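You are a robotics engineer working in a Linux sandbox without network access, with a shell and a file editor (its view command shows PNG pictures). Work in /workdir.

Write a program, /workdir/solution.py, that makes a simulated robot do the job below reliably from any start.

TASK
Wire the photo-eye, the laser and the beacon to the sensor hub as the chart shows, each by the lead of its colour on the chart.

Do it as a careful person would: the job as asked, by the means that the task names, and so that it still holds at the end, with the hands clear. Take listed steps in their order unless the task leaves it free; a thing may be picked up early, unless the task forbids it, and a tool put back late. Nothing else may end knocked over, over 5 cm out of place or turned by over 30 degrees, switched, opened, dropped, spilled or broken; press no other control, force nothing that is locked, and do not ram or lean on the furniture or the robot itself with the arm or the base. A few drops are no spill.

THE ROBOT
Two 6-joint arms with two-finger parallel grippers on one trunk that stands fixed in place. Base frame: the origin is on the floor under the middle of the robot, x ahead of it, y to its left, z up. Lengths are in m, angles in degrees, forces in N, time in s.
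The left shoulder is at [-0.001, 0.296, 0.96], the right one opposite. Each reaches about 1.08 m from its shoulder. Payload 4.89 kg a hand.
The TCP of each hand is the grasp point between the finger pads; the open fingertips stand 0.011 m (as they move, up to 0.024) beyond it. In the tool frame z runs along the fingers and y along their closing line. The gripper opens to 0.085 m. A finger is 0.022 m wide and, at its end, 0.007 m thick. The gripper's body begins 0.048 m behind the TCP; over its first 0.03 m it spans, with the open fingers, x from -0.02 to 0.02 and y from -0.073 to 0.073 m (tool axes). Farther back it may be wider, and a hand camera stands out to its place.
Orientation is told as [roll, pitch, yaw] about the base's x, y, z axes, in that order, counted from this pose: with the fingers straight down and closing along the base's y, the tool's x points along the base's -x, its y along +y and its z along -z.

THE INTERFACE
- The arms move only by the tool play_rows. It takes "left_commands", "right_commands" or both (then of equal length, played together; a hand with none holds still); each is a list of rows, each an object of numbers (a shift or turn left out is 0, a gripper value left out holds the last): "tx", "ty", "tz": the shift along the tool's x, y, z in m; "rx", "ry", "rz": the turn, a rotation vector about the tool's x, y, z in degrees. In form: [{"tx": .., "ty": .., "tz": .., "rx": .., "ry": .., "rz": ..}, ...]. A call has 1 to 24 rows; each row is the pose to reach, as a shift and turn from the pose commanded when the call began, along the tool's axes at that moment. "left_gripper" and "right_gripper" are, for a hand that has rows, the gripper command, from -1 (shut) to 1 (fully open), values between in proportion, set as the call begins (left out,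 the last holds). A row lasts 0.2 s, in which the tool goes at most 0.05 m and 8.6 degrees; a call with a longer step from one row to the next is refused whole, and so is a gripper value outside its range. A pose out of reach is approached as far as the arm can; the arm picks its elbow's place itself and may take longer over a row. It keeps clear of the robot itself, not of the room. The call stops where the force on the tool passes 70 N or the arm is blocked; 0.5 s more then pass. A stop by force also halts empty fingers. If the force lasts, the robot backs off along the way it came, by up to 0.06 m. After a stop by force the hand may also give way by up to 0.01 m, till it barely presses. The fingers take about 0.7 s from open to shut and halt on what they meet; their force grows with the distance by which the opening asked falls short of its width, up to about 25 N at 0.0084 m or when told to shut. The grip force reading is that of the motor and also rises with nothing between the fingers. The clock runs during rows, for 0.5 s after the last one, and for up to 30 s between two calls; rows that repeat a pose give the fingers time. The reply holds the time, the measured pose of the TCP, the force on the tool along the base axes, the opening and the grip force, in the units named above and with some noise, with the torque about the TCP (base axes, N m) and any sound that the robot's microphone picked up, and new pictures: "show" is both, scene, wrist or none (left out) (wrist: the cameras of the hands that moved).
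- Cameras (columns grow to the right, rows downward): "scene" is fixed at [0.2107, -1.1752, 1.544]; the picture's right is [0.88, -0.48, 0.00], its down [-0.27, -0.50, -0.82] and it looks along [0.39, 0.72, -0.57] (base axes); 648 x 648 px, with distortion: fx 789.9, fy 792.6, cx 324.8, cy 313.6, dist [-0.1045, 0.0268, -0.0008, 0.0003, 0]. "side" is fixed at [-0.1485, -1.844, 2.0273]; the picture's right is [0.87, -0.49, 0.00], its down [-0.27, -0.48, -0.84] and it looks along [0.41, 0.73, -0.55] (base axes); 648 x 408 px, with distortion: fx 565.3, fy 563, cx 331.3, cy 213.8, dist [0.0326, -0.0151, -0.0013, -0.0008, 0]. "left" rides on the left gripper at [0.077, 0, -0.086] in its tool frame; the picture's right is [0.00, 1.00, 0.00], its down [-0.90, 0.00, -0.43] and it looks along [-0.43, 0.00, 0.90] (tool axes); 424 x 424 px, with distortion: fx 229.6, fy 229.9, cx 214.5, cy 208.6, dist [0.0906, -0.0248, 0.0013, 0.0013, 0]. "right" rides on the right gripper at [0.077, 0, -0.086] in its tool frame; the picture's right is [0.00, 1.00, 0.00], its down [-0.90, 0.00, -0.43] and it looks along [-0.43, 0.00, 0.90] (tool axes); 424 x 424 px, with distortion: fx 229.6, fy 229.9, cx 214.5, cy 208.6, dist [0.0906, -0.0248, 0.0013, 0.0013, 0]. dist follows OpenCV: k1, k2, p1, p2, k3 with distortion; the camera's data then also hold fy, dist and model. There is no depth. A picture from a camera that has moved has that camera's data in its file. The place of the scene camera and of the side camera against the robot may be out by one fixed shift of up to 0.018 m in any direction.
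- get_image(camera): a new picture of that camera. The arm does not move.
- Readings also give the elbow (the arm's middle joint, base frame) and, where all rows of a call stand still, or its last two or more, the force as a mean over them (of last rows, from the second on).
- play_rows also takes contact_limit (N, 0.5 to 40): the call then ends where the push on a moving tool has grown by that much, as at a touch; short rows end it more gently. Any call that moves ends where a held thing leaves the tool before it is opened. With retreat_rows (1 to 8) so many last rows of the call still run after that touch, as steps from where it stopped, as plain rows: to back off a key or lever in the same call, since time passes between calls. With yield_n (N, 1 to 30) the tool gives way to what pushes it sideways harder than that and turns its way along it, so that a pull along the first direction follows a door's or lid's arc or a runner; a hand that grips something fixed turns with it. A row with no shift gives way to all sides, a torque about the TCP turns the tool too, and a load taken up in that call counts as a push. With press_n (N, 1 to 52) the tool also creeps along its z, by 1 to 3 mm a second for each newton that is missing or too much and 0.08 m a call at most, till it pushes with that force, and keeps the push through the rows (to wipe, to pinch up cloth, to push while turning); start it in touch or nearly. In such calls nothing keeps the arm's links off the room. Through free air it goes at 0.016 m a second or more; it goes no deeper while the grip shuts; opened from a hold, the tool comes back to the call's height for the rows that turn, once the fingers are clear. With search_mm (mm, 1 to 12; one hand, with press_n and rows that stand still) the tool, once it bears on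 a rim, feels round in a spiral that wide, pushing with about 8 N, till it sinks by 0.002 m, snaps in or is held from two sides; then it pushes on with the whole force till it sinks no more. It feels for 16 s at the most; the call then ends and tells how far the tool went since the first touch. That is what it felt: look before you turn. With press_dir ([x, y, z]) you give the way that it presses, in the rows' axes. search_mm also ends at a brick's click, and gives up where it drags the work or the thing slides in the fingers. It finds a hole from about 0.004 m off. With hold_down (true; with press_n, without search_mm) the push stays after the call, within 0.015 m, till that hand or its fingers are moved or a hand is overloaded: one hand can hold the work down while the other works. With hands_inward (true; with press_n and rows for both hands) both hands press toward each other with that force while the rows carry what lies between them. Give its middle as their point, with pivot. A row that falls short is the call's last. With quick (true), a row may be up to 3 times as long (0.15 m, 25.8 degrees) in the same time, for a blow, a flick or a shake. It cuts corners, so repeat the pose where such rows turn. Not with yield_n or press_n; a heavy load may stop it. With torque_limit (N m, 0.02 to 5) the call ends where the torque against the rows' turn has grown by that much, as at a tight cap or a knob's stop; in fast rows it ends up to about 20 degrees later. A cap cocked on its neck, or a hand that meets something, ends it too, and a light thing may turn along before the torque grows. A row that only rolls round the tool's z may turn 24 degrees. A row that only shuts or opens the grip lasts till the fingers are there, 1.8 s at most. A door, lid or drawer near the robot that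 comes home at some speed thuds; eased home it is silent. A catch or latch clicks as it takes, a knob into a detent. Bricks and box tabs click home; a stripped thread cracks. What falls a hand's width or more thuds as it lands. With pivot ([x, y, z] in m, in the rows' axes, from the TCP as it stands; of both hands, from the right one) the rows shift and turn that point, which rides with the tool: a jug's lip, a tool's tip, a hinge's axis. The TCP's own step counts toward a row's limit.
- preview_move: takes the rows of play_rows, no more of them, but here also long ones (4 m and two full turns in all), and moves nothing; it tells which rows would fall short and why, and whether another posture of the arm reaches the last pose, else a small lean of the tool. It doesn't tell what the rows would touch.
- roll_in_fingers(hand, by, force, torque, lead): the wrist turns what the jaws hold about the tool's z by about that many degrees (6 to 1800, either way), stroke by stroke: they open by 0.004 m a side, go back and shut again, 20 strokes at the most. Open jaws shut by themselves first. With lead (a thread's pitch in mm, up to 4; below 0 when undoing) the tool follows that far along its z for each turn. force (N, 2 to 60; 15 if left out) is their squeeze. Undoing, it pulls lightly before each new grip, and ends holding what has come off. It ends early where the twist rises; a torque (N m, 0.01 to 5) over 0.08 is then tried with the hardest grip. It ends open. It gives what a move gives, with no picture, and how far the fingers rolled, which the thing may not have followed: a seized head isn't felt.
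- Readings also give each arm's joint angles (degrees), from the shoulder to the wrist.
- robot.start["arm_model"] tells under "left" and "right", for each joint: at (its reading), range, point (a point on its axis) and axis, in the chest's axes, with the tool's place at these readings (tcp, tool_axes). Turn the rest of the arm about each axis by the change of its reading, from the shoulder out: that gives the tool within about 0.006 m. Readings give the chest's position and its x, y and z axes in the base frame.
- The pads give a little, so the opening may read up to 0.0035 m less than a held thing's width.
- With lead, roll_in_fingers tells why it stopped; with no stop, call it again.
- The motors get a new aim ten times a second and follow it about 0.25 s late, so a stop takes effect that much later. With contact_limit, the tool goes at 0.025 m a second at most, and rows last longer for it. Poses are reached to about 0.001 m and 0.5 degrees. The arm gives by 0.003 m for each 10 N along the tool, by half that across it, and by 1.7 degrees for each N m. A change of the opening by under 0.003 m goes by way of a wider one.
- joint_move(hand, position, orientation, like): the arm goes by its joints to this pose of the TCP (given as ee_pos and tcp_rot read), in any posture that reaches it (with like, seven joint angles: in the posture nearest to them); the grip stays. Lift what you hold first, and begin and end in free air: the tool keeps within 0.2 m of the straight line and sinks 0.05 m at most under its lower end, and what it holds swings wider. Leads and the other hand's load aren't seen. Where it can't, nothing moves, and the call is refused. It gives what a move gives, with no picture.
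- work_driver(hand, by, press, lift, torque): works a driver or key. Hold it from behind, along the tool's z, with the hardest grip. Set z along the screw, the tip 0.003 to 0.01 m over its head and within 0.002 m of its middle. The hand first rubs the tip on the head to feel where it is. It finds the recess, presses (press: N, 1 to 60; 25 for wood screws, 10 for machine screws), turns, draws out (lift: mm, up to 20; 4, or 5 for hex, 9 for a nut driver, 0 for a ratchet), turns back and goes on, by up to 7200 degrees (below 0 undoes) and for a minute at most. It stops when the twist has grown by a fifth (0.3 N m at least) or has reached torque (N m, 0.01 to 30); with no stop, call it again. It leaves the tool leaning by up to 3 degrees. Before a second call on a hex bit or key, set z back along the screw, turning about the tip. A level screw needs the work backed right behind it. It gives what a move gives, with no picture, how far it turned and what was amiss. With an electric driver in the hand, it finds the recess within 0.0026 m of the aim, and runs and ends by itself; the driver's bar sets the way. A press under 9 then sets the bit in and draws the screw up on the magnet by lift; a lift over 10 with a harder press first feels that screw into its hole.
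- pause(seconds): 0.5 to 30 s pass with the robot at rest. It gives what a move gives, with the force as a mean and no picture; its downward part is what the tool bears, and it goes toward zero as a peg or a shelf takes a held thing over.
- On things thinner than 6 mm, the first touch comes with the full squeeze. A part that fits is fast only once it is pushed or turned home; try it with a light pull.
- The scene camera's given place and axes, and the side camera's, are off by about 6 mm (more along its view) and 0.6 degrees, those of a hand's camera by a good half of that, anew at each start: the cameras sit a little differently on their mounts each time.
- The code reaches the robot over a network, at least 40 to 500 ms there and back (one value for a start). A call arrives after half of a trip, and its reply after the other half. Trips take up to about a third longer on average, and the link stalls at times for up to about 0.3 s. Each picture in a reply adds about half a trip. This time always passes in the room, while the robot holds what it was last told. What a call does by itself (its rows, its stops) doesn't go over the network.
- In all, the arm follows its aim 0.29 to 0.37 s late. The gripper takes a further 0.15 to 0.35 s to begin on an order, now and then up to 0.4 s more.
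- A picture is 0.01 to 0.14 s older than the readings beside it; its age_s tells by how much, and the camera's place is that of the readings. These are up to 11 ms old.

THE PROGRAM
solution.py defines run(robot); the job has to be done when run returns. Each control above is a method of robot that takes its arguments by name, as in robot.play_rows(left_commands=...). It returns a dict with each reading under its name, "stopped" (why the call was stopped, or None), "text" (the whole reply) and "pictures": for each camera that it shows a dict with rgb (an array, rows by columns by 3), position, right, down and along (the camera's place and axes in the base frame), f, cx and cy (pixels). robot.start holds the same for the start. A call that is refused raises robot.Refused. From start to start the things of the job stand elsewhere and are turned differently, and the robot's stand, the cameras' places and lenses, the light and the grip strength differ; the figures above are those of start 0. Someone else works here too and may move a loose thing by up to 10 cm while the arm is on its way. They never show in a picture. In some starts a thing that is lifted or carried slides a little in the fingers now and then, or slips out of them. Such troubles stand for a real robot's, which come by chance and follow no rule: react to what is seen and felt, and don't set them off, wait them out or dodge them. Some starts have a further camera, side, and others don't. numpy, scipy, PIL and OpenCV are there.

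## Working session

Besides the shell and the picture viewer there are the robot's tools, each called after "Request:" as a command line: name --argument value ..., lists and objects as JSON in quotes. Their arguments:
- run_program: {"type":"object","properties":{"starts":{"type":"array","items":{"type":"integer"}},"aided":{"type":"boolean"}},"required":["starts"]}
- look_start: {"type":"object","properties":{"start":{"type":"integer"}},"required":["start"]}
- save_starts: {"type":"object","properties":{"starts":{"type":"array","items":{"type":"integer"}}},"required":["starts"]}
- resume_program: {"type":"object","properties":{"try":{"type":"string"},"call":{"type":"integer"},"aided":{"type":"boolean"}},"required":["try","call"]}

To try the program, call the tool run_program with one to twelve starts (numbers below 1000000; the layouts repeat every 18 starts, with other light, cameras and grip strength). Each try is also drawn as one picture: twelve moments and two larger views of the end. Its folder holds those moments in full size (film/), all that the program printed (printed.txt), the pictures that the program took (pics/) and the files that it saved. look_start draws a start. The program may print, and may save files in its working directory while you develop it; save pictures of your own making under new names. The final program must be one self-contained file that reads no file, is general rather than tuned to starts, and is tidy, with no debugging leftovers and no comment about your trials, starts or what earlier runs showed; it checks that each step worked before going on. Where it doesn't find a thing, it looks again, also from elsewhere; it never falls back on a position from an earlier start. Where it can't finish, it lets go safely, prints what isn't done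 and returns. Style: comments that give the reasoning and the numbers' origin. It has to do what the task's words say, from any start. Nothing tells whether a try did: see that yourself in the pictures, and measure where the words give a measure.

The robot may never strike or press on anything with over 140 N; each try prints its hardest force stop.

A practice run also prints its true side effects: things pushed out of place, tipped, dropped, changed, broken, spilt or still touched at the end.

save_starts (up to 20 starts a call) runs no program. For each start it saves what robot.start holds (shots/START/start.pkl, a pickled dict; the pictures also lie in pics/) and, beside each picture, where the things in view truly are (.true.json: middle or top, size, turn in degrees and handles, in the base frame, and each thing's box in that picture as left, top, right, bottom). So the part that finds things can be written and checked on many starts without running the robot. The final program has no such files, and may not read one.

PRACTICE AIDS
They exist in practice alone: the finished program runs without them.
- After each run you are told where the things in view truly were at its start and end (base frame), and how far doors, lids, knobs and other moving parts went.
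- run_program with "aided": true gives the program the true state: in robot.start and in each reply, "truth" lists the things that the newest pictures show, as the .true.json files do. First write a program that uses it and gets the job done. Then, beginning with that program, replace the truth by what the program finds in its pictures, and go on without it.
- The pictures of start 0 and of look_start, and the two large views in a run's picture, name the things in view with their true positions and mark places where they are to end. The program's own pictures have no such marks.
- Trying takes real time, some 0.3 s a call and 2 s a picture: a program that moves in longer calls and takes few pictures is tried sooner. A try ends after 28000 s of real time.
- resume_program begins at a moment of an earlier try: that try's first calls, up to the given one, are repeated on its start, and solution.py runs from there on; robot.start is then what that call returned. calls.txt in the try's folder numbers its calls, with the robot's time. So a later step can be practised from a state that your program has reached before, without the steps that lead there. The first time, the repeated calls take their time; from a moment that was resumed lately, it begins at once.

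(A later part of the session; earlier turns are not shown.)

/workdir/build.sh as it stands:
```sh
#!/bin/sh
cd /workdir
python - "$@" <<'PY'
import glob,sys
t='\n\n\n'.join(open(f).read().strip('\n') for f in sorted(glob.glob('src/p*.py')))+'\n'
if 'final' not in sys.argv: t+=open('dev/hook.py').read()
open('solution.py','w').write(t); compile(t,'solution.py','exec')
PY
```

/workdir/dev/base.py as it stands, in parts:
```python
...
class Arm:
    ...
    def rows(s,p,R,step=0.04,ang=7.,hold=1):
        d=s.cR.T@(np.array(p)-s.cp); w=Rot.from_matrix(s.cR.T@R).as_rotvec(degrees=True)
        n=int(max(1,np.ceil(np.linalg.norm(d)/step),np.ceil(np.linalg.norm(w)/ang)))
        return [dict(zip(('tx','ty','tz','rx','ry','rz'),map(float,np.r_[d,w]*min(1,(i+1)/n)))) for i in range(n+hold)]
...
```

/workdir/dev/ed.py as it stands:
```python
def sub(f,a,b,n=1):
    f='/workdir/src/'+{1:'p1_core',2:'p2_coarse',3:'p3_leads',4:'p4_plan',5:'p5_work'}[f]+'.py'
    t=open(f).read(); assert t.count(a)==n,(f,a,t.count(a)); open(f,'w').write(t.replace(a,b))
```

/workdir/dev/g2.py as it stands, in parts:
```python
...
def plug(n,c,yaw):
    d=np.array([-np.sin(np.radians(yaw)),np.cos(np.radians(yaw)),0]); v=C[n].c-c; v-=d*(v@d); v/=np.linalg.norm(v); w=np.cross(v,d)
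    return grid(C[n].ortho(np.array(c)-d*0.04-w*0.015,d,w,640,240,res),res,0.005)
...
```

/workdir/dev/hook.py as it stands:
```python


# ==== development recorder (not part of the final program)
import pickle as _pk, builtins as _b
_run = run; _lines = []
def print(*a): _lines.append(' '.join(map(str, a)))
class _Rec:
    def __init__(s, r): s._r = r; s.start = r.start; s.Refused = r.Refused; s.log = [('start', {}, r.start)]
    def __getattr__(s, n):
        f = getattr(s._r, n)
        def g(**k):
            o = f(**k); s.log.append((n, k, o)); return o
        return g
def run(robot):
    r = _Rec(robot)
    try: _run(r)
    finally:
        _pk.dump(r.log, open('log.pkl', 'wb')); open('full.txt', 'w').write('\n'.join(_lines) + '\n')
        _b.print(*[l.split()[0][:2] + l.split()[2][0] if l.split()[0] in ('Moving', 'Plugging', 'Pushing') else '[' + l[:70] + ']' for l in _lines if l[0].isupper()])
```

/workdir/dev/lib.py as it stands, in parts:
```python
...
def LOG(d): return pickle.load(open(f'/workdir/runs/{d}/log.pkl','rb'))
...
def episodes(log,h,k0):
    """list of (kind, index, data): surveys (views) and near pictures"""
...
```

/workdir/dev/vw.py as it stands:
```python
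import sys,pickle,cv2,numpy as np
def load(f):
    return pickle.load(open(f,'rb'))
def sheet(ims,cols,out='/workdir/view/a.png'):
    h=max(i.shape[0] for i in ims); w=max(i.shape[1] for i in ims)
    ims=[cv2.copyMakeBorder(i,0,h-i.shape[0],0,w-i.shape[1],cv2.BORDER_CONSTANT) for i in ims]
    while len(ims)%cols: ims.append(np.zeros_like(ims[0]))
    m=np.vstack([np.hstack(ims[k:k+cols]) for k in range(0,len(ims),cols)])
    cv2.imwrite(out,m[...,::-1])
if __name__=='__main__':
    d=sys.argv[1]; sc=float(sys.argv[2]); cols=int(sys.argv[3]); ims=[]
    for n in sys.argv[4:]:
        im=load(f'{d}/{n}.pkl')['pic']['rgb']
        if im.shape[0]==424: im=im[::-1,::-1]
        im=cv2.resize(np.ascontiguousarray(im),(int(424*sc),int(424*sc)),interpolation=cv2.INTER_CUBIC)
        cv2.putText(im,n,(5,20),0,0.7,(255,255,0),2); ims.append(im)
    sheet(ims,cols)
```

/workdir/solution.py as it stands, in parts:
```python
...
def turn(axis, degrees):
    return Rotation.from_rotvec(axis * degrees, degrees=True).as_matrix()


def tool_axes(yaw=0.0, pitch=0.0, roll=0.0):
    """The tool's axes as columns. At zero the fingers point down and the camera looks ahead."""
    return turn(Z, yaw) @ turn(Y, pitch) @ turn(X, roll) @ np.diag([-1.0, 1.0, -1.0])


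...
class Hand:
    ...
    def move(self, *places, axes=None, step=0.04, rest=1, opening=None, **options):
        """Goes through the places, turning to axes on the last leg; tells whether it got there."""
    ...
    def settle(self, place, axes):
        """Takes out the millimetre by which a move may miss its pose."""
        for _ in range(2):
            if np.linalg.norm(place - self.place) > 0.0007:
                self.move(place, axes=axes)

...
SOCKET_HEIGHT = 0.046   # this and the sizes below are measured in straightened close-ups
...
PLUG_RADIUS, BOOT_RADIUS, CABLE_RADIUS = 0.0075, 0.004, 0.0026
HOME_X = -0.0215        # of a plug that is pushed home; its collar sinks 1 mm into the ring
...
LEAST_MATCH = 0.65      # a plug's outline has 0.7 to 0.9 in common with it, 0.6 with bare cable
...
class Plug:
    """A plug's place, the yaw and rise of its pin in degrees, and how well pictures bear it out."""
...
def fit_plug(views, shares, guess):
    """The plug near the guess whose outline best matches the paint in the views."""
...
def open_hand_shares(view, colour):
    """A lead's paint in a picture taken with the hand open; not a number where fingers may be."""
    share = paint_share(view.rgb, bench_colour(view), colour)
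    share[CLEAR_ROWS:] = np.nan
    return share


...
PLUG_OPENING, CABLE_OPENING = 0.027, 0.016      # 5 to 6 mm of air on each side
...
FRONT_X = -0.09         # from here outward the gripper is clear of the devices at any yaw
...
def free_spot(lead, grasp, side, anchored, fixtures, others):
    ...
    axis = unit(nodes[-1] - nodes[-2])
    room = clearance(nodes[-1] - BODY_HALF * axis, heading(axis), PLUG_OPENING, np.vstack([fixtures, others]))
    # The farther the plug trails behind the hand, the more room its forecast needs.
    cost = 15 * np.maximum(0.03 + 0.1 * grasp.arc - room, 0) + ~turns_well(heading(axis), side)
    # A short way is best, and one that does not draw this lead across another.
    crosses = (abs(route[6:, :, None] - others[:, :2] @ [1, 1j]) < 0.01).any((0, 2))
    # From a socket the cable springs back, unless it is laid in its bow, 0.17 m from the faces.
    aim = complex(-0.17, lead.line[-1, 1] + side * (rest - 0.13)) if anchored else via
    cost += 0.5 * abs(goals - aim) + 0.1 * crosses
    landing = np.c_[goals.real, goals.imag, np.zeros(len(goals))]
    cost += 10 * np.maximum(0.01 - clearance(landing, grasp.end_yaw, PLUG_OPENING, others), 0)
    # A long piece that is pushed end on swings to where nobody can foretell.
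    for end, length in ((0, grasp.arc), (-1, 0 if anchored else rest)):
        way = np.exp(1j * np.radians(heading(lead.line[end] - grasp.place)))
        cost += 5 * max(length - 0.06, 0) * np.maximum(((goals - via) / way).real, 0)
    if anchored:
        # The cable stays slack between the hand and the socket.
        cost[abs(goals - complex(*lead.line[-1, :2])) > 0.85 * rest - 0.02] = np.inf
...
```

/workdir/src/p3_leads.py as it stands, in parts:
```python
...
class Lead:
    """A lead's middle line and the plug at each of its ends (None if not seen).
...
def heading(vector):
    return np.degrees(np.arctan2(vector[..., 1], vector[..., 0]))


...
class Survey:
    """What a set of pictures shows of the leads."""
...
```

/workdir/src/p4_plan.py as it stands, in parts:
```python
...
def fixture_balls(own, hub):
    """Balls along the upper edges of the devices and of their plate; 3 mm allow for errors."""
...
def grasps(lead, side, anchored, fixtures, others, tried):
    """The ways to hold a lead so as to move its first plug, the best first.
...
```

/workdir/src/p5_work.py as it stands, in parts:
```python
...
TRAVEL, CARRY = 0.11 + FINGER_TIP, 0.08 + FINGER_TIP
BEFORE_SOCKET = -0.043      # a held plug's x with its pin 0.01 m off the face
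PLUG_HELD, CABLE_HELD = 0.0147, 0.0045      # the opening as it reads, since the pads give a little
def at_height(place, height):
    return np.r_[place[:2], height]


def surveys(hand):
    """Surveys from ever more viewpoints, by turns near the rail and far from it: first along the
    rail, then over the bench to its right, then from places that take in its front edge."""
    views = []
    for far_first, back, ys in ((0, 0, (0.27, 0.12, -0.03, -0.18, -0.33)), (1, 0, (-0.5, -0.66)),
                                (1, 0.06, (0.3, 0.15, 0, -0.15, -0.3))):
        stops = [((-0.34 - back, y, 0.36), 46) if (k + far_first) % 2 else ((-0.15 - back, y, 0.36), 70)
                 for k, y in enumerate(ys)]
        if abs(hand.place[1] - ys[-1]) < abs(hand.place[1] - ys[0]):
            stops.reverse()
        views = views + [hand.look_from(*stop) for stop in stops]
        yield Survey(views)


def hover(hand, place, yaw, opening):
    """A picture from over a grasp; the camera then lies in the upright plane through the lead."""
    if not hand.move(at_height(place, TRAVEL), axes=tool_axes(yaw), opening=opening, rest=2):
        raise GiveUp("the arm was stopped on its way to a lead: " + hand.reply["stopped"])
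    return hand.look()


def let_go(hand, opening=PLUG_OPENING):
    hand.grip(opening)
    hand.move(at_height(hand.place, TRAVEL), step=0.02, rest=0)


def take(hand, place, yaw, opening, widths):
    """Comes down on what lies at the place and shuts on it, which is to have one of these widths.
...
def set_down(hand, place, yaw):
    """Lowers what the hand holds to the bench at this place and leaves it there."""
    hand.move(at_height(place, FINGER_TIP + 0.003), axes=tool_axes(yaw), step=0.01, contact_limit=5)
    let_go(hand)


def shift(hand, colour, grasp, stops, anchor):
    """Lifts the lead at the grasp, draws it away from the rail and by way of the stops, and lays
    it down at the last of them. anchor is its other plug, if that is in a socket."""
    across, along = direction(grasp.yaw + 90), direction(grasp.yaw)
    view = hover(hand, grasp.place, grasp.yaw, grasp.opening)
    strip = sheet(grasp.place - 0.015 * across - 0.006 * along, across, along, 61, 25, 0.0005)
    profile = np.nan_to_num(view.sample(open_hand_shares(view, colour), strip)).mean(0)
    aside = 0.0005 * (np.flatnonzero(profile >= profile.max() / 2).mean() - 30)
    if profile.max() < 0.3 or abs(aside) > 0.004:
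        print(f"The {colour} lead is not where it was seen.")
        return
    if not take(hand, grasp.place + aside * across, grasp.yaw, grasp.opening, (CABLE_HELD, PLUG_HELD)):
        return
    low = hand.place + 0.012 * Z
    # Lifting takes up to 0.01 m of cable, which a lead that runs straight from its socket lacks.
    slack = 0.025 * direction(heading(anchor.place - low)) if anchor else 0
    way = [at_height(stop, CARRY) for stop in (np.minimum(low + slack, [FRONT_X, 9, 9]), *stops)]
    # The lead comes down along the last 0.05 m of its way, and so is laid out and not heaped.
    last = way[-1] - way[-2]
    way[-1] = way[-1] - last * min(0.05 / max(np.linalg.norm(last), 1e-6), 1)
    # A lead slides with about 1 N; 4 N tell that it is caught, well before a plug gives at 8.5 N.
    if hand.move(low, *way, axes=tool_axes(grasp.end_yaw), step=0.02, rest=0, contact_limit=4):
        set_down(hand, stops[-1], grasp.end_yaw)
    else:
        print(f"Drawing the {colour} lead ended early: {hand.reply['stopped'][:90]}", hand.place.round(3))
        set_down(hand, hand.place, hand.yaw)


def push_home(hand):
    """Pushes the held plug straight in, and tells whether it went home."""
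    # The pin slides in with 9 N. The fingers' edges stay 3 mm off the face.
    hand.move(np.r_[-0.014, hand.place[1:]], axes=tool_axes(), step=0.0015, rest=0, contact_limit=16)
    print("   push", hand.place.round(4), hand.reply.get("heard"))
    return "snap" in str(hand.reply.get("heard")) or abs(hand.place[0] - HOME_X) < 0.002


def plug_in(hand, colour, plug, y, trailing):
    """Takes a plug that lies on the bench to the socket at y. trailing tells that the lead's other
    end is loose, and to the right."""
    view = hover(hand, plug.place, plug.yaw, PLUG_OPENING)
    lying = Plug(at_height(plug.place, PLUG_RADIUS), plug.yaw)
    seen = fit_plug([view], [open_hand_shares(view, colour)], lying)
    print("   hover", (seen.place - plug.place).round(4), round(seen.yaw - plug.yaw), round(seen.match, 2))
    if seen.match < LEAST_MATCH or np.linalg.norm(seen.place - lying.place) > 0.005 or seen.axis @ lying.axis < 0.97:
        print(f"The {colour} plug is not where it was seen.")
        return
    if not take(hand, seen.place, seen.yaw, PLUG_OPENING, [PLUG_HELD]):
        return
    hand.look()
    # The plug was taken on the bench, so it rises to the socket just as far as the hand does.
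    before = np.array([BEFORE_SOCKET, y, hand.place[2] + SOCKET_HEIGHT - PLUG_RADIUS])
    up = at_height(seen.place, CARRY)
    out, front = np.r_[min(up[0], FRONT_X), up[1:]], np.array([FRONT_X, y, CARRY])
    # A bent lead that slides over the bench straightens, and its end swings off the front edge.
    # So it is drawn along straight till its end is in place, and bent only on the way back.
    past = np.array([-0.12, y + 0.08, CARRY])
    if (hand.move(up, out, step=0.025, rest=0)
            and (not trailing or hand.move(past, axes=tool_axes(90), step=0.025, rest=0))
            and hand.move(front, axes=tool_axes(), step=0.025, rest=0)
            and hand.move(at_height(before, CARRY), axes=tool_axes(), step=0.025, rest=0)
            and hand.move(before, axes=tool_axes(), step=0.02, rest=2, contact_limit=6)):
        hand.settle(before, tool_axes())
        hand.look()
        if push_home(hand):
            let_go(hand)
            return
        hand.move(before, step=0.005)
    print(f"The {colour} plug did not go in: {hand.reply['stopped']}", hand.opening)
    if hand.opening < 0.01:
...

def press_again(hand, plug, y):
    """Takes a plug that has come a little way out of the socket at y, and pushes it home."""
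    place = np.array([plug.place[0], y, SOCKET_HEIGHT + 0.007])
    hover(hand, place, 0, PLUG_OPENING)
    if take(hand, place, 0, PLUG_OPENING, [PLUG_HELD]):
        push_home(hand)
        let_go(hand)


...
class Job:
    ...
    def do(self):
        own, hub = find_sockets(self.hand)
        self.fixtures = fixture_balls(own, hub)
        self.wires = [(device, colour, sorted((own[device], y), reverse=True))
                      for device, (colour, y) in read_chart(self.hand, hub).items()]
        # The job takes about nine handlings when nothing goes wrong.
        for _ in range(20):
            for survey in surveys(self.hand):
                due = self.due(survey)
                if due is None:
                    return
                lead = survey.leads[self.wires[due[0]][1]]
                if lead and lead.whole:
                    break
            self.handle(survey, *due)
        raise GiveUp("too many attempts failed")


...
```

View /workdir/view/a.png

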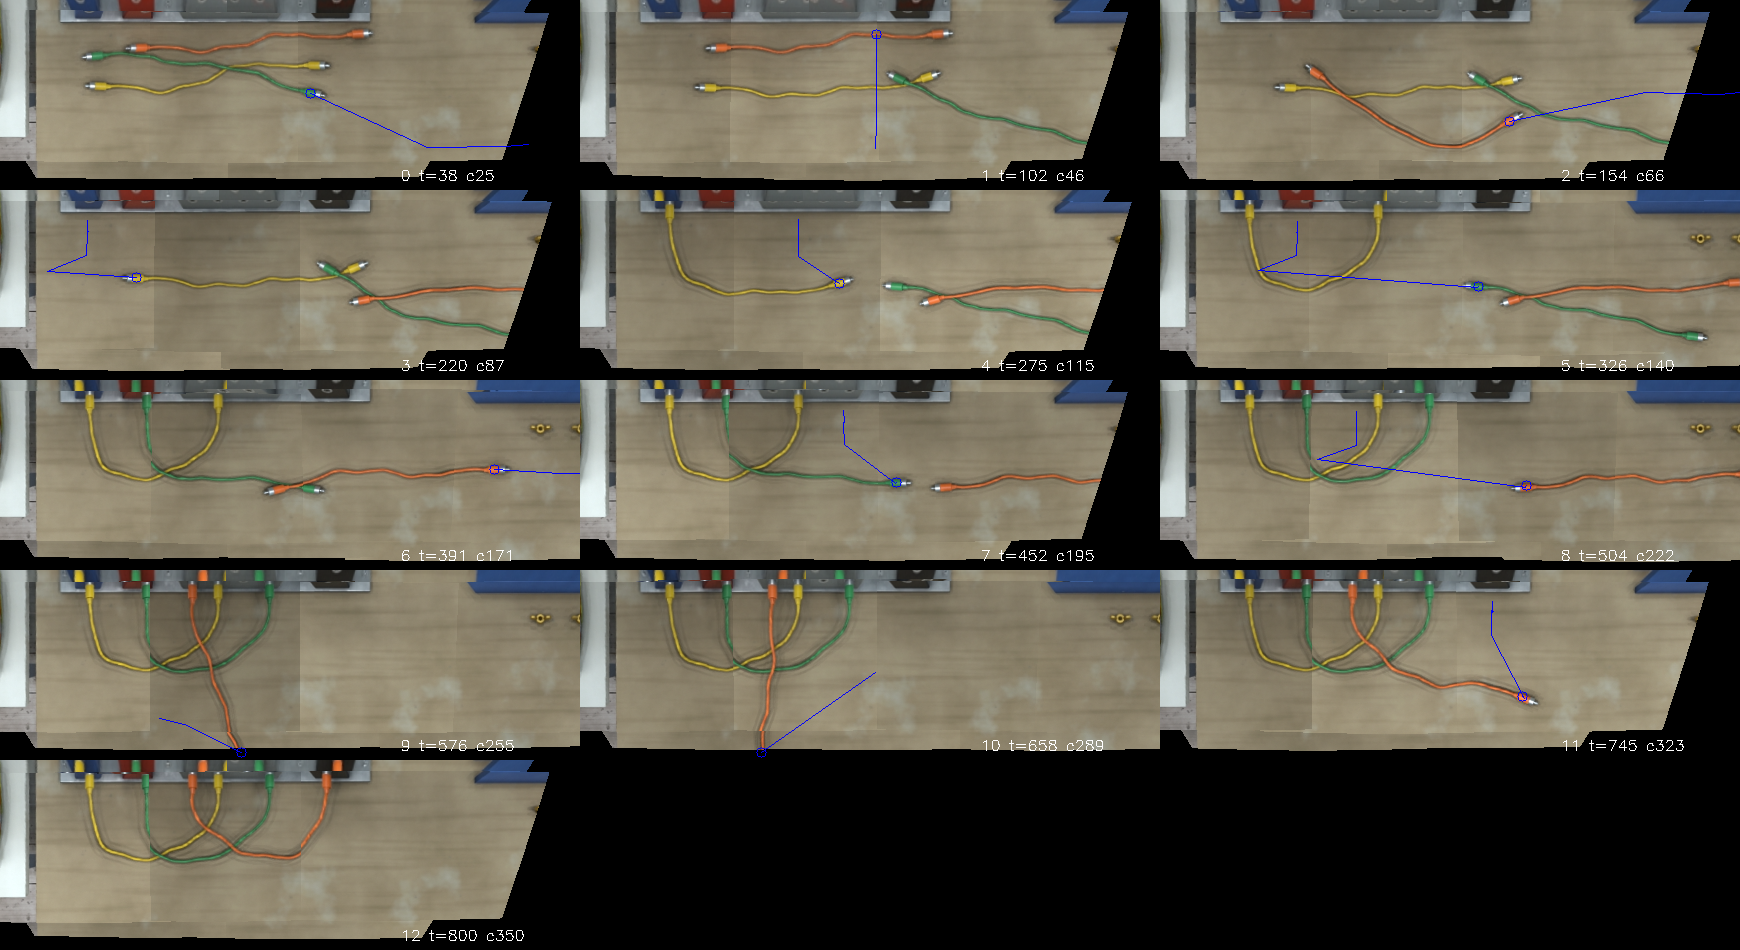

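```bash
cd /workdir/dev && cp ../solution.py solution_010.py && python - <<'EOF'
from ed import sub
sub(4,"""    cost += 0.5 * abs(goals - aim) + 0.1 * crosses
""","""    cost += (3 if anchored else 0.5) * abs(goals - aim) + 0.1 * crosses
""")
t=open('/workdir/src/p5_work.py').read()
a=t.index('def push_home'); b=t.index('def press_again')
t=t[:a]+'''def push_home(hand):
    """Pushes the held plug straight in, and tells whether it holds there."""
    # The pin slides in with 9 N, or with twice that if it rubs. The fingers stay 3 mm off the face.
    hand.move(np.r_[-0.014, hand.place[1:]], axes=tool_axes(), step=0.0015, rest=0, contact_limit=20)
    print("   push", hand.place.round(4), hand.reply.get("heard"))
    if "snap" in str(hand.reply.get("heard")):
        return True
    # Without the snap a light pull tells: a plug that is home bears 8.5 N.
    return hand.place[0] > HOME_X - 0.004 and not hand.move(
        hand.place - 0.006 * X, step=0.0005, rest=0, contact_limit=3)


def plug_in(hand, colour, plug, y, trailing):
    """Takes a plug that lies on the bench to the socket at y. trailing tells that the lead's other
    end is loose, and to the right."""
    view = hover(hand, plug.place, plug.yaw, PLUG_OPENING)
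    lying = Plug(at_height(plug.place, PLUG_RADIUS), plug.yaw)
    seen = fit_plug([view], [open_hand_shares(view, colour)], lying)
    print("   hover", (seen.place - plug.place).round(4), round(seen.yaw - plug.yaw), round(seen.match, 2))
    if (seen.match < LEAST_MATCH or np.linalg.norm(seen.place - lying.place) > 0.005
            or seen.axis @ lying.axis < 0.97):
        print(f"The {colour} plug is not where it was seen.")
        return
    if not take(hand, seen.place, seen.yaw, PLUG_OPENING, [PLUG_HELD]):
        return
    # The plug was taken on the bench, so it rises to the socket just as far as the hand does.
    before = np.array([BEFORE_SOCKET, y, hand.place[2] + SOCKET_HEIGHT - PLUG_RADIUS])
    # A bent lead that slides over the bench straightens, and its end swings off the front edge.
    # So it is drawn along straight till its end is in place, and bent only on the way back.
    past = np.array([-0.12, y + 0.08, CARRY])
    if (hand.move(at_height(seen.place, CARRY), off_the_rail(seen.place), step=0.025, rest=0)
            and (not trailing or hand.move(past, axes=tool_axes(90), step=0.025, rest=0))
            and hand.move(np.array([FRONT_X, y, CARRY]), axes=tool_axes(), step=0.025, rest=0)
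            and hand.move(at_height(before, CARRY), axes=tool_axes(), step=0.025, rest=0)
            and hand.move(before, axes=tool_axes(), step=0.02, rest=2, contact_limit=6)):
        hand.settle(before, tool_axes())
        if push_home(hand):
            let_go(hand)
            return
        hand.move(before, step=0.005)
    if hand.opening < PLUG_HELD - 0.005:
        print(f"The {colour} plug slipped out of the fingers.")
        let_go(hand)
        return
    # The plug may have slid in the fingers. On the bench it can be seen and taken anew; a loose
    # lead is laid outside the bows of the wired ones.
    print(f"The {colour} plug did not go in.")
    place = np.array([-0.24, min(hand.place[1] + 0.08, 0.26)]) if trailing else seen.place
    yaw = 90 if trailing else seen.yaw
    hand.move(at_height(hand.place, CARRY), off_the_rail(hand.place), off_the_rail(place),
              axes=tool_axes(yaw), step=0.025, rest=0)
    hand.move(at_height(place, CARRY), step=0.025, rest=0)
    set_down(hand, place, yaw)


'''+t[b:]
open('/workdir/src/p5_work.py','w').write(t)
sub(5,'''def surveys(hand):''','''def off_the_rail(place):
    """The nearest place at carrying height where the hand may turn."""
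    return np.array([min(place[0], FRONT_X), place[1], CARRY])


def surveys(hand):''')
sub(5,"[at_height(stop, CARRY) for stop in (np.minimum(low + slack, [FRONT_X, 9, 9]), *stops)]","[off_the_rail(low + slack)] + [at_height(stop, CARRY) for stop in stops]")
sub(5,"range(20)","range(24)")
open('inject.py','w').write('''

class _Faulty:
    """Test only: drops or offsets what is carried."""
    def __init__(s, r):
        s._r = r; s.start = s.last = r.start; s.Refused = r.Refused; s.bias = None; s.n = 0
        s.rng = np.random.default_rng(int(r.start['pictures']['right']['rgb'].sum()))
    def __getattr__(s, n): return getattr(s._r, n)
    def play_rows(s, **k):
        L = s.last; rows = k.get('right_commands')
        if 'right_gripper' in k: s.bias = None
        held = rows and 'right_gripper' not in k and L['right_opening'] < 0.02 and L['right_gripper_force'] > 10
        u = s.rng.random()
        if held and L['right_ee_pos'][2] > 0.81 and s.n < 4 and u < 0.12:
            s.n += 1; k['right_commands'] = rows[:1 + s.rng.integers(len(rows))]; s._r.play_rows(**k)
            s._r.play_rows(right_commands=[{}] * 4, right_gripper=-0.3)
            o = s._r.play_rows(right_commands=[{}] * 4, right_gripper=-1); o['stopped'] = 'what it held left the tool'
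            print('DROP'); s.bias = None
        else:
            if held and s.bias is None and k.get('contact_limit') == 6 and s.rng.random() < 0.25:
                b = np.array([s.rng.uniform(-0.006, 0.006), 0, s.rng.uniform(0.002, 0.007) * s.rng.choice([-1, 1])]); s.bias = b
                k['right_commands'] = [dict(r, tx=r['tx'] - b[0], tz=r['tz'] - b[2]) for r in rows]; print('SLIDE', *(b[[0, 2]] * 1000).round().astype(int))
            o = s._r.play_rows(**k)
        if s.bias is not None: o['right_ee_pos'] = list(np.array(o['right_ee_pos']) - s.bias)
        s.last = o; return o
_run2 = run
def run(robot): _run2(_Faulty(robot))
''')
EOF
cd .. && sed -i "s/'\[' + l\[:70\] + '\]'/'[' + l[:42] + ']'/" dev/hook.py && ./build.sh && cat dev/inject.py >> solution.py && python -c "import solution"; cd dev; python plan.py 009_start202:10,17 009_start207:9 010_start230:9,10 | grep -v '^0 '
```

```text
009_start202 10
Moving the orange lead, held 0.07 m from its plug. [-0.297 -0.196  0.003] 60 0.08 [-0.165 -0.23 ]
009_start202 17
Moving the orange lead, held 0.21 m from its plug. [-0.246 -0.021  0.003] 17 0.22 [-0.195 -0.05 ]
009_start207 9
Moving the orange lead, held 0.23 m from its plug. [-0.231 -0.032  0.027] 15 0.33 [-0.135 -0.08 ]
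010_start230 9
Moving the orange lead, held 0.13 m from its plug. [-0.319 -0.058  0.01 ] 22 0.17 [-0.255  0.1  ]
010_start230 10
Moving the orange lead, held 0.13 m from its plug. [-0.325  0.058  0.007] 0 0.16 [-0.165 -0.17 ]
```

Request:
run_program --starts '[234,236,237,238,239,240,241,242,243,246,248,250]' --aided true

```text
start 234: the program ran to its end; ended at 763 s after 321 calls; force stops 0; side effects: none; picture: runs/011_start234/film.png
truly, at the start (base frame, m): yellow lead middle [0.711, -0.235, 0.724]; yellow plug middle [0.747, -0.013, 0.727], turned -9.0 degrees; yellow plug middle [0.667, -0.454, 0.727], turned 167.0 degrees; green lead middle [0.688, -0.344, 0.723]; green plug middle [0.649, -0.126, 0.727], turned 7.0 degrees; green plug middle [0.725, -0.562, 0.727], turned -176.0 degrees; orange lead middle [0.795, -0.385, 0.723]; orange plug middle [0.793, -0.161, 0.727], turned 1.0 degrees; orange plug middle [0.798, -0.608, 0.727], turned -179.0 degrees
truly, at the end (base frame, m): yellow lead middle [0.715, -0.191, 0.742]; yellow plug middle [0.814, -0.065, 0.766], turned -90.0 degrees; yellow plug middle [0.814, -0.327, 0.766], turned -90.0 degrees; green lead middle [0.713, -0.285, 0.743]; green plug middle [0.814, -0.165, 0.766], turned -90.0 degrees; green plug middle [0.814, -0.418, 0.766], turned -90.0 degrees; orange lead middle [0.717, -0.414, 0.746]; orange plug middle [0.814, -0.283, 0.766], turned -89.0 degrees; orange plug middle [0.814, -0.555, 0.766], turned -90.0 degrees; folded orange t-shirt middle [0.773, 0.204, 0.751], turned -89.0 degrees; folded yellow t-shirt middle [0.77, 0.208, 0.73], turned -91.0 degrees
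Mog Moo Moo [DROP] [Drawing the orange lead ended early: what ] Ply [SLIDE 5 2] Mog Ply Plg Plg Plo Plo [SLIDE -3 3] [The orange plug did not go in.] Plo [All three devices are wired.]

start 236: the program ran to its end; ended at 830 s after 359 calls; force stops 0; side effects: none; picture: runs/011_start236/film.png
truly, at the start (base frame, m): yellow lead middle [0.699, -0.204, 0.724]; yellow plug middle [0.711, 0.019, 0.727], turned -2.0 degrees; yellow plug middle [0.689, -0.427, 0.727], turned -180.0 degrees; green lead middle [0.646, -0.303, 0.723]; green plug middle [0.642, -0.079, 0.727], turned 1.0 degrees; green plug middle [0.65, -0.527, 0.727], turned -179.0 degrees; orange lead middle [0.716, -0.352, 0.724]; orange plug middle [0.727, -0.13, 0.728], turned -5.0 degrees; orange plug middle [0.709, -0.575, 0.727], turned 179.0 degrees
truly, at the end (base frame, m): yellow lead middle [0.664, -0.145, 0.742]; yellow plug middle [0.763, -0.016, 0.766], turned -88.0 degrees; yellow plug middle [0.764, -0.277, 0.766], turned -90.0 degrees; green lead middle [0.663, -0.235, 0.742]; green plug middle [0.763, -0.115, 0.765], turned -89.0 degrees; green plug middle [0.764, -0.367, 0.766], turned -90.0 degrees; orange lead middle [0.667, -0.363, 0.747]; orange plug middle [0.764, -0.233, 0.766], turned -90.0 degrees; orange plug middle [0.764, -0.505, 0.766], turned -90.0 degrees; folded orange t-shirt middle [0.723, 0.254, 0.751], turned -89.0 degrees; folded yellow t-shirt middle [0.72, 0.258, 0.73], turned -91.0 degrees
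Mog Moo Ply Moo [DROP] [Drawing the orange lead ended early: what ] Ply [DROP] [The yellow plug slipped out of the fingers] Ply [DROP] [The yellow plug slipped out of the fingers] Ply Plg Plg [DROP] [The green plug slipped out of the fingers.] Plg Plo [SLIDE 4 -6] [The orange plug did not go in.] Plo Plo [All three devices are wired.]

start 237: the program ran to its end; ended at 828 s after 352 calls; force stops 0; side effects: none; picture: runs/011_start237/film.png
truly, at the start (base frame, m): yellow lead middle [0.698, -0.244, 0.723]; yellow plug middle [0.716, -0.024, 0.727], turned -11.0 degrees; yellow plug middle [0.696, -0.465, 0.727], turned 179.0 degrees; green lead middle [0.624, -0.319, 0.723]; green plug middle [0.617, -0.095, 0.727], turned 2.0 degrees; green plug middle [0.631, -0.542, 0.727], turned -178.0 degrees; orange lead middle [0.758, -0.371, 0.726]; orange plug middle [0.742, -0.148, 0.727], turned -176.0 degrees; orange plug middle [0.754, -0.595, 0.727], turned -4.0 degrees
truly, at the end (base frame, m): yellow lead middle [0.665, -0.14, 0.742]; yellow plug middle [0.764, -0.015, 0.766], turned -90.0 degrees; yellow plug middle [0.764, -0.277, 0.766], turned -90.0 degrees; green lead middle [0.662, -0.235, 0.743]; green plug middle [0.764, -0.115, 0.766], turned -90.0 degrees; green plug middle [0.764, -0.367, 0.765], turned -89.0 degrees; orange lead middle [0.666, -0.363, 0.748]; orange plug middle [0.764, -0.233, 0.766], turned -90.0 degrees; orange plug middle [0.764, -0.505, 0.766], turned -90.0 degrees; folded orange t-shirt middle [0.723, 0.254, 0.751], turned -89.0 degrees; folded yellow t-shirt middle [0.72, 0.258, 0.73], turned -91.0 degrees
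Mog [DROP] [Drawing the green lead ended early: what i] Moo Moo Ply [DROP] [The yellow plug slipped out of the fingers] Ply [DROP] [The yellow plug slipped out of the fingers] Ply [DROP] [The yellow plug slipped out of the fingers] Ply Ply Plg [SLIDE 1 6] [The green plug did not go in.] Plg Plg [SLIDE 4 -3] Plo Plo [All three devices are wired.]

start 238: the program ran to its end; ended at 921 s after 428 calls; force stops 0; side effects: none; picture: runs/011_start238/film.png
truly, at the start (base frame, m): yellow lead middle [0.707, -0.189, 0.723]; yellow plug middle [0.709, 0.035, 0.727], turned 0.0 degrees; yellow plug middle [0.706, -0.413, 0.727], turned 180.0 degrees; green lead middle [0.66, -0.365, 0.723]; green plug middle [0.644, -0.141, 0.727], turned 4.0 degrees; green plug middle [0.675, -0.588, 0.727], turned -176.0 degrees; orange lead middle [0.752, -0.343, 0.723]; orange plug middle [0.75, -0.119, 0.727], turned 0.0 degrees; orange plug middle [0.753, -0.567, 0.727], turned -180.0 degrees; folded orange t-shirt middle [0.723, 0.254, 0.751], turned -89.0 degrees
truly, at the end (base frame, m): yellow lead middle [0.666, -0.141, 0.743]; yellow plug middle [0.764, -0.015, 0.766], turned -90.0 degrees; yellow plug middle [0.764, -0.277, 0.766], turned -90.0 degrees; green lead middle [0.663, -0.235, 0.743]; green plug middle [0.764, -0.115, 0.766], turned -89.0 degrees; green plug middle [0.764, -0.367, 0.766], turned -90.0 degrees; orange lead middle [0.667, -0.372, 0.753]; orange plug middle [0.764, -0.233, 0.766], turned 90.0 degrees; orange plug middle [0.764, -0.505, 0.766], turned 90.0 degrees; folded orange t-shirt middle [0.723, 0.254, 0.751], turned -89.0 degrees; folded yellow t-shirt middle [0.72, 0.258, 0.73], turned -91.0 degrees
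Mog Moo Moo Moo [DROP] [Drawing the orange lead ended early: what ] Ply Moy Ply Moo [The grasp failed, with the fingers 0.0271 ] Moo [DROP] Plg [SLIDE -3 4] [The green plug did not go in.] [DROP] Plg [DROP] [The green plug slipped out of the fingers.] Plg Plg Plo Moo Plo [All three devices are wired.]

start 239: the program ran to its end; ended at 1121 s after 478 calls; force stops 0; side effects: none; picture: runs/011_start239/film.png
truly, at the start (base frame, m): yellow lead middle [0.683, -0.177, 0.723]; yellow plug middle [0.683, 0.046, 0.727], turned 1.0 degrees; yellow plug middle [0.674, -0.4, 0.727], turned 176.0 degrees; green lead middle [0.633, -0.24, 0.723]; green plug middle [0.634, -0.017, 0.727], turned -2.0 degrees; green plug middle [0.634, -0.464, 0.727], turned -180.0 degrees; orange lead middle [0.679, -0.304, 0.724]; orange plug middle [0.654, -0.087, 0.727], turned -5.0 degrees; orange plug middle [0.727, -0.52, 0.727], turned -173.0 degrees
truly, at the end (base frame, m): yellow lead middle [0.665, -0.14, 0.743]; yellow plug middle [0.764, -0.015, 0.766], turned -90.0 degrees; yellow plug middle [0.764, -0.277, 0.766], turned -90.0 degrees; green lead middle [0.663, -0.235, 0.743]; green plug middle [0.764, -0.115, 0.766], turned -90.0 degrees; green plug middle [0.764, -0.367, 0.766], turned -90.0 degrees; orange lead middle [0.667, -0.373, 0.754]; orange plug middle [0.764, -0.233, 0.766], turned 90.0 degrees; orange plug middle [0.764, -0.505, 0.766], turned 90.0 degrees; folded orange t-shirt middle [0.723, 0.254, 0.751], turned -89.0 degrees; folded yellow t-shirt middle [0.72, 0.258, 0.73], turned -91.0 degrees
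Mog Moo Moo Ply [DROP] [The yellow plug slipped out of the fingers] Ply Ply [SLIDE 0 6] [The yellow plug did not go in.] Ply [DROP] [The yellow plug slipped out of the fingers] Ply [DROP] [The yellow plug slipped out of the fingers] Ply Plg [DROP] [The green plug slipped out of the fingers.] Mog Plg Plg [SLIDE 1 -4] [The green plug did not go in.] Plg Plo [SLIDE -5 7] [The orange plug did not go in.] Plo [SLIDE -3 -5] [The orange plug did not go in.] Plo Plo [All three devices are wired.]

start 240: the program ran to its end; ended at 861 s after 395 calls; force stops 0; side effects: none; picture: runs/011_start240/film.png
truly, at the start (base frame, m): yellow lead middle [0.64, -0.221, 0.724]; yellow plug middle [0.699, -0.005, 0.727], turned -13.0 degrees; yellow plug middle [0.592, -0.44, 0.727], turned 171.0 degrees; green lead middle [0.638, -0.351, 0.723]; green plug middle [0.606, -0.131, 0.727], turned 3.0 degrees; green plug middle [0.675, -0.57, 0.727], turned -171.0 degrees; orange lead middle [0.716, -0.327, 0.723]; orange plug middle [0.706, -0.103, 0.727], turned 3.0 degrees; orange plug middle [0.727, -0.55, 0.727], turned -177.0 degrees; folded orange t-shirt middle [0.723, 0.254, 0.751], turned -89.0 degrees; folded yellow t-shirt middle [0.72, 0.258, 0.73], turned -91.0 degrees
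truly, at the end (base frame, m): yellow lead middle [0.665, -0.141, 0.742]; yellow plug middle [0.764, -0.015, 0.766], turned -90.0 degrees; yellow plug middle [0.764, -0.277, 0.766], turned -90.0 degrees; green lead middle [0.664, -0.247, 0.747]; green plug middle [0.764, -0.115, 0.766], turned 90.0 degrees; green plug middle [0.764, -0.367, 0.766], turned 90.0 degrees; orange lead middle [0.667, -0.363, 0.748]; orange plug middle [0.764, -0.233, 0.766], turned -90.0 degrees; orange plug middle [0.764, -0.505, 0.767], turned -91.0 degrees; folded orange t-shirt middle [0.723, 0.254, 0.751], turned -89.0 degrees; folded yellow t-shirt middle [0.72, 0.258, 0.73], turned -91.0 degrees
Mog Moo Moo Ply Mog Ply Plg [SLIDE 4 -6] [The green plug did not go in.] Plg Plg [SLIDE 4 -6] [The green plug did not go in.] Plg Plo [DROP] [The orange plug slipped out of the fingers] Moo Plo Plo [SLIDE 2 5] [All three devices are wired.]

start 241: the program ran to its end; ended at 712 s after 313 calls; force stops 0; side effects: none; picture: runs/011_start241/film.png
truly, at the start (base frame, m): yellow lead middle [0.636, -0.186, 0.723]; yellow plug middle [0.617, 0.037, 0.727], turned 5.0 degrees; yellow plug middle [0.655, -0.409, 0.727], turned -175.0 degrees; green lead middle [0.617, -0.311, 0.723]; green plug middle [0.603, -0.088, 0.727], turned 4.0 degrees; green plug middle [0.631, -0.535, 0.727], turned -176.0 degrees; orange lead middle [0.686, -0.305, 0.723]; orange plug middle [0.671, -0.082, 0.727], turned 4.0 degrees; orange plug middle [0.7, -0.528, 0.727], turned -176.0 degrees; folded orange t-shirt middle [0.673, 0.254, 0.751], turned -89.0 degrees; folded yellow t-shirt middle [0.67, 0.258, 0.73], turned -91.0 degrees
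truly, at the end (base frame, m): yellow lead middle [0.616, -0.141, 0.743]; yellow plug middle [0.714, -0.015, 0.766], turned -90.0 degrees; yellow plug middle [0.714, -0.277, 0.766], turned -90.0 degrees; green lead middle [0.613, -0.235, 0.743]; green plug middle [0.714, -0.115, 0.766], turned -90.0 degrees; green plug middle [0.714, -0.367, 0.766], turned -90.0 degrees; orange lead middle [0.617, -0.373, 0.752]; orange plug middle [0.714, -0.233, 0.766], turned 90.0 degrees; orange plug middle [0.714, -0.505, 0.765], turned 90.0 degrees; folded orange t-shirt middle [0.673, 0.254, 0.751], turned -89.0 degrees; folded yellow t-shirt middle [0.67, 0.258, 0.73], turned -91.0 degrees
Mog Moo Moo Ply Ply Plg Plg [DROP] [The green plug slipped out of the fingers.] Plg [DROP] [The green plug slipped out of the fingers.] Plg Plo Moo Plo [SLIDE 0 -2] [All three devices are wired.]

start 242: the program ran to its end; ended at 686 s after 304 calls; force stops 0; side effects: none; picture: runs/011_start242/film.png
truly, at the start (base frame, m): yellow lead middle [0.645, -0.258, 0.724]; yellow plug middle [0.683, -0.037, 0.727], turned -6.0 degrees; yellow plug middle [0.61, -0.48, 0.727], turned 176.0 degrees; green lead middle [0.636, -0.339, 0.723]; green plug middle [0.593, -0.12, 0.727], turned 20.0 degrees; green plug middle [0.641, -0.561, 0.727], turned 175.0 degrees; orange lead middle [0.743, -0.26, 0.723]; orange plug middle [0.743, -0.036, 0.727], turned 0.0 degrees; orange plug middle [0.742, -0.483, 0.727], turned 180.0 degrees
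truly, at the end (base frame, m): yellow lead middle [0.665, -0.141, 0.742]; yellow plug middle [0.764, -0.015, 0.766], turned -90.0 degrees; yellow plug middle [0.764, -0.278, 0.766], turned -90.0 degrees; green lead middle [0.663, -0.235, 0.743]; green plug middle [0.764, -0.115, 0.766], turned -90.0 degrees; green plug middle [0.764, -0.368, 0.766], turned -90.0 degrees; orange lead middle [0.667, -0.364, 0.746]; orange plug middle [0.764, -0.233, 0.766], turned -90.0 degrees; orange plug middle [0.763, -0.505, 0.766], turned -90.0 degrees; folded orange t-shirt middle [0.723, 0.254, 0.751], turned -89.0 degrees; folded yellow t-shirt middle [0.72, 0.257, 0.73], turned -91.0 degrees
Mog Moo [DROP] Ply Mog Ply Plg [DROP] [The green plug slipped out of the fingers.] Mog Plg Plg Plo Plo [All three devices are wired.]

start 243: the program ran to its end; ended at 1026 s after 452 calls; force stops 0; side effects: none; picture: runs/011_start243/film.png
truly, at the start (base frame, m): yellow lead middle [0.752, -0.263, 0.726]; yellow plug middle [0.729, -0.044, 0.727], turned 14.0 degrees; yellow plug middle [0.704, -0.474, 0.727], turned 153.0 degrees; green lead middle [0.619, -0.294, 0.723]; green plug middle [0.626, -0.07, 0.727], turned -2.0 degrees; green plug middle [0.612, -0.517, 0.727], turned 178.0 degrees; orange lead middle [0.754, -0.331, 0.725]; orange plug middle [0.756, -0.108, 0.727], turned 0.0 degrees; orange plug middle [0.717, -0.548, 0.727], turned 161.0 degrees
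truly, at the end (base frame, m): yellow lead middle [0.665, -0.191, 0.743]; yellow plug middle [0.764, -0.065, 0.766], turned -90.0 degrees; yellow plug middle [0.763, -0.328, 0.766], turned -91.0 degrees; green lead middle [0.663, -0.284, 0.743]; green plug middle [0.764, -0.165, 0.766], turned -90.0 degrees; green plug middle [0.764, -0.418, 0.766], turned -90.0 degrees; orange lead middle [0.667, -0.423, 0.752]; orange plug middle [0.764, -0.283, 0.766], turned 90.0 degrees; orange plug middle [0.763, -0.555, 0.765], turned 91.0 degrees; folded orange t-shirt middle [0.723, 0.204, 0.751], turned -89.0 degrees; folded yellow t-shirt middle [0.72, 0.207, 0.73], turned -91.0 degrees
Mog Moo Moo [DROP] [Drawing the orange lead ended early: what ] Ply [SLIDE 2 -5] [The yellow plug did not go in.] Ply Moy Moo Ply [SLIDE 5 4] Plg [SLIDE -1 -4] [The green plug did not go in.] [DROP] [DROP] Plg [SLIDE -2 5] [The green plug did not go in.] Plg Plg [DROP] [The green plug slipped out of the fingers.] Plg Plo Moo Plo [All three devices are wired.]

start 246: the program ran to its end; ended at 793 s after 341 calls; force stops 0; side effects: none; picture: runs/011_start246/film.png
truly, at the start (base frame, m): yellow lead middle [0.695, -0.194, 0.723]; yellow plug middle [0.66, 0.028, 0.727], turned 11.0 degrees; yellow plug middle [0.745, -0.413, 0.727], turned -160.0 degrees; green lead middle [0.629, -0.341, 0.723]; green plug middle [0.607, -0.119, 0.727], turned 6.0 degrees; green plug middle [0.651, -0.564, 0.727], turned -174.0 degrees; orange lead middle [0.707, -0.341, 0.724]; orange plug middle [0.716, -0.121, 0.728], turned -11.0 degrees; orange plug middle [0.712, -0.564, 0.727], turned 178.0 degrees; folded orange t-shirt middle [0.723, 0.254, 0.751],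 turned -89.0 degrees; folded yellow t-shirt middle [0.72, 0.258, 0.73], turned -91.0 degrees
truly, at the end (base frame, m): yellow lead middle [0.665, -0.14, 0.742]; yellow plug middle [0.764, -0.015, 0.766], turned -90.0 degrees; yellow plug middle [0.764, -0.277, 0.766], turned -90.0 degrees; green lead middle [0.663, -0.235, 0.743]; green plug middle [0.764, -0.115, 0.766], turned -90.0 degrees; green plug middle [0.763, -0.367, 0.766], turned -90.0 degrees; orange lead middle [0.666, -0.363, 0.747]; orange plug middle [0.764, -0.233, 0.766], turned -90.0 degrees; orange plug middle [0.764, -0.505, 0.766], turned -90.0 degrees; folded orange t-shirt middle [0.723, 0.254, 0.751], turned -89.0 degrees; folded yellow t-shirt middle [0.72, 0.258, 0.73], turned -91.0 degrees
Mog Moo Ply [DROP] [The yellow plug slipped out of the fingers] Ply [DROP] [The yellow plug slipped out of the fingers] Ply Ply Plg [DROP] [The green plug slipped out of the fingers.] Mog Plg Plg [SLIDE -2 4] Plo Pug Plo [All three devices are wired.]

start 248: the program ran to its end; ended at 994 s after 442 calls; force stops 0; side effects: none; picture: runs/011_start248/film.png
truly, at the start (base frame, m): yellow lead middle [0.715, -0.305, 0.723]; yellow plug middle [0.698, -0.085, 0.727], turned -2.0 degrees; yellow plug middle [0.738, -0.525, 0.727], turned 179.0 degrees; green lead middle [0.735, -0.3, 0.724]; green plug middle [0.757, -0.078, 0.727], turned 6.0 degrees; green plug middle [0.683, -0.518, 0.727], turned 167.0 degrees; orange lead middle [0.786, -0.388, 0.723]; orange plug middle [0.773, -0.164, 0.727], turned 2.0 degrees; orange plug middle [0.8, -0.611, 0.727], turned -176.0 degrees
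truly, at the end (base frame, m): yellow lead middle [0.715, -0.191, 0.742]; yellow plug middle [0.814, -0.065, 0.766], turned -89.0 degrees; yellow plug middle [0.814, -0.327, 0.766], turned -90.0 degrees; green lead middle [0.714, -0.295, 0.748]; green plug middle [0.814, -0.165, 0.766], turned 90.0 degrees; green plug middle [0.814, -0.418, 0.766], turned 90.0 degrees; orange lead middle [0.717, -0.412, 0.747]; orange plug middle [0.814, -0.283, 0.766], turned -90.0 degrees; orange plug middle [0.814, -0.555, 0.766], turned -90.0 degrees; folded orange t-shirt middle [0.773, 0.204, 0.751], turned -89.0 degrees; folded yellow t-shirt middle [0.77, 0.208, 0.73], turned -91.0 degrees
Mog Moo Moo Ply [SLIDE -3 -4] [The yellow plug did not go in.] [DROP] Ply [DROP] [The yellow plug slipped out of the fingers] Ply [SLIDE -2 3] Ply [SLIDE -3 5] [The yellow plug did not go in.] [DROP] Mog Ply Mog Mog Plg [SLIDE 3 2] Moo Plg Plo Plo [All three devices are wired.]

start 250: the program ran to its end; ended at 1086 s after 481 calls; force stops 0; side effects: none; picture: runs/011_start250/film.png
truly, at the start (base frame, m): yellow lead middle [0.663, -0.176, 0.724]; yellow plug middle [0.705, 0.044, 0.727], turned -10.0 degrees; yellow plug middle [0.616, -0.394, 0.728], turned 166.0 degrees; green lead middle [0.641, -0.348, 0.723]; green plug middle [0.658, -0.125, 0.727], turned -6.0 degrees; green plug middle [0.623, -0.57, 0.727], turned 176.0 degrees; orange lead middle [0.728, -0.311, 0.723]; orange plug middle [0.734, -0.088, 0.727], turned -1.0 degrees; orange plug middle [0.723, -0.535, 0.727], turned 179.0 degrees; folded orange t-shirt middle [0.723, 0.254, 0.751], turned -89.0 degrees; folded yellow t-shirt middle [0.72, 0.258, 0.73], turned -91.0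 degrees
truly, at the end (base frame, m): yellow lead middle [0.666, -0.141, 0.742]; yellow plug middle [0.764, -0.015, 0.766], turned -90.0 degrees; yellow plug middle [0.764, -0.277, 0.766], turned -90.0 degrees; green lead middle [0.665, -0.248, 0.747]; green plug middle [0.764, -0.115, 0.766], turned 90.0 degrees; green plug middle [0.764, -0.367, 0.766], turned 90.0 degrees; orange lead middle [0.667, -0.364, 0.748]; orange plug middle [0.764, -0.233, 0.766], turned -90.0 degrees; orange plug middle [0.764, -0.505, 0.766], turned -90.0 degrees; folded orange t-shirt middle [0.723, 0.254, 0.751], turned -89.0 degrees; folded yellow t-shirt middle [0.72, 0.258, 0.73], turned -91.0 degrees
Mog Moo Moo Ply Mog Ply [DROP] [The yellow plug slipped out of the fingers] Ply [SLIDE -2 -3] [The yellow plug did not go in.] Ply Plg [DROP] [The green plug slipped out of the fingers.] Mog Plg [DROP] [The green plug slipped out of the fingers.] Plg [DROP] [The green plug slipped out of the fingers.] Mog Plg Plg [SLIDE 1 -4] [The green plug did not go in.] Plg Plo Plo [All three devices are wired.]
```

```bash
cd /workdir/dev && grep -B3 -A3 'grasp failed' ../runs/011_start238/full.txt; grep -B5 -A3 'Pushing' ../runs/011_start246/full.txt; cat > t10.py <<'EOF'
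from lib import *
import os
d='009_start202'; log=LOG(d)
class H: pass
h=H(); h.origin,h.frame,h.camera_error,own,hub,k0=pickle.load(open(f'/workdir/runs/{d}/ctx.pkl','rb'))
if not os.path.exists('rest.pkl'):
    S=Survey([e[1] for e in episodes(log,h,k0) if e[0]=='survey'][0]); pickle.dump(S.leads['orange'].seen,open('rest.pkl','wb'))
L=pickle.load(open('rest.pkl','rb')); c=(L[0]+L[-1])/2*[1,1,0]; L=L-c
print('wave',L[:,0].min().round(3),L[:,0].max().round(3))
F=fixture_balls(own,hub); rng=np.random.default_rng(0)
for x in (-0.018,-0.021,-0.024,-0.027,-0.03,-0.035,-0.04,-0.05):
    n=bad=0
    for _ in range(60):
        l=(L*[rng.choice([1,1,-1]),1,1])@turn(Z,rng.uniform(-3,3)).T+[x,rng.uniform(-0.12,0.02),0]; l[:,2]=0.003
        if l[:,0].max()>-0.0076: continue
        if l[0,1]>l[-1,1]: l=l[::-1]
        P=[Plug(np.r_[p[6,:2],0.0075],heading(p[5]-p[18])) for p in (l,l[::-1])]
        n+=1; bad+=not grasps(Lead(l,P),-1,False,F,np.zeros((0,4)),[])
    print(x,n,bad)
EOF
python t10.py
```

```text
   push [-0.0223 -0.0156  0.0629] snap
404 5 y:0.484 g:0.398! o:0.474 -22.4 -22.2
Moving the orange lead, held 0.01 m from its plug. [-0.023 -0.557  0.007] -65 0.04 [-0.145 -0.748]
The grasp failed, with the fingers 0.0271 m open at [-0.021 -0.557  0.073].
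431 5 y:0.482 g:0.392! o:0.467 -22.2 -21.7
Moving the orange lead, held 0.05 m from its plug. [-0.034 -0.522  0.007] -67 0.08 [-0.145 -0.71 ]
DROP
634 7 y:0.490 g:0.476 o:0.478 -21.5 -21.8 -21.4 -21.1
Plugging the orange lead in at y = 0.023. [-0.088 -0.315  0.007] 79
   hover [-0.0002  0.0004  0.001 ] 2 0.85
   push [-0.0201  0.0226  0.0613] snap
696 5 y:0.480 g:0.478 o:0.478 -22.0 -22.1 -22.0 -21.4 -22.2
Pushing a green plug home again.
   push [-0.0232  0.1399  0.0628] None
738 5 y:0.480 g:0.482 o:0.472 -21.9 -22.2 -21.9 -21.3 -22.1
Plugging the orange lead in at y = -0.250. [-0.13  -0.319  0.007] -69
wave -0.011 0.015
-0.018 8 7
-0.021 17 7
-0.024 58 29
-0.027 60 15
-0.03 60 9
-0.035 60 4
-0.04 60 0
-0.05 60 0
```

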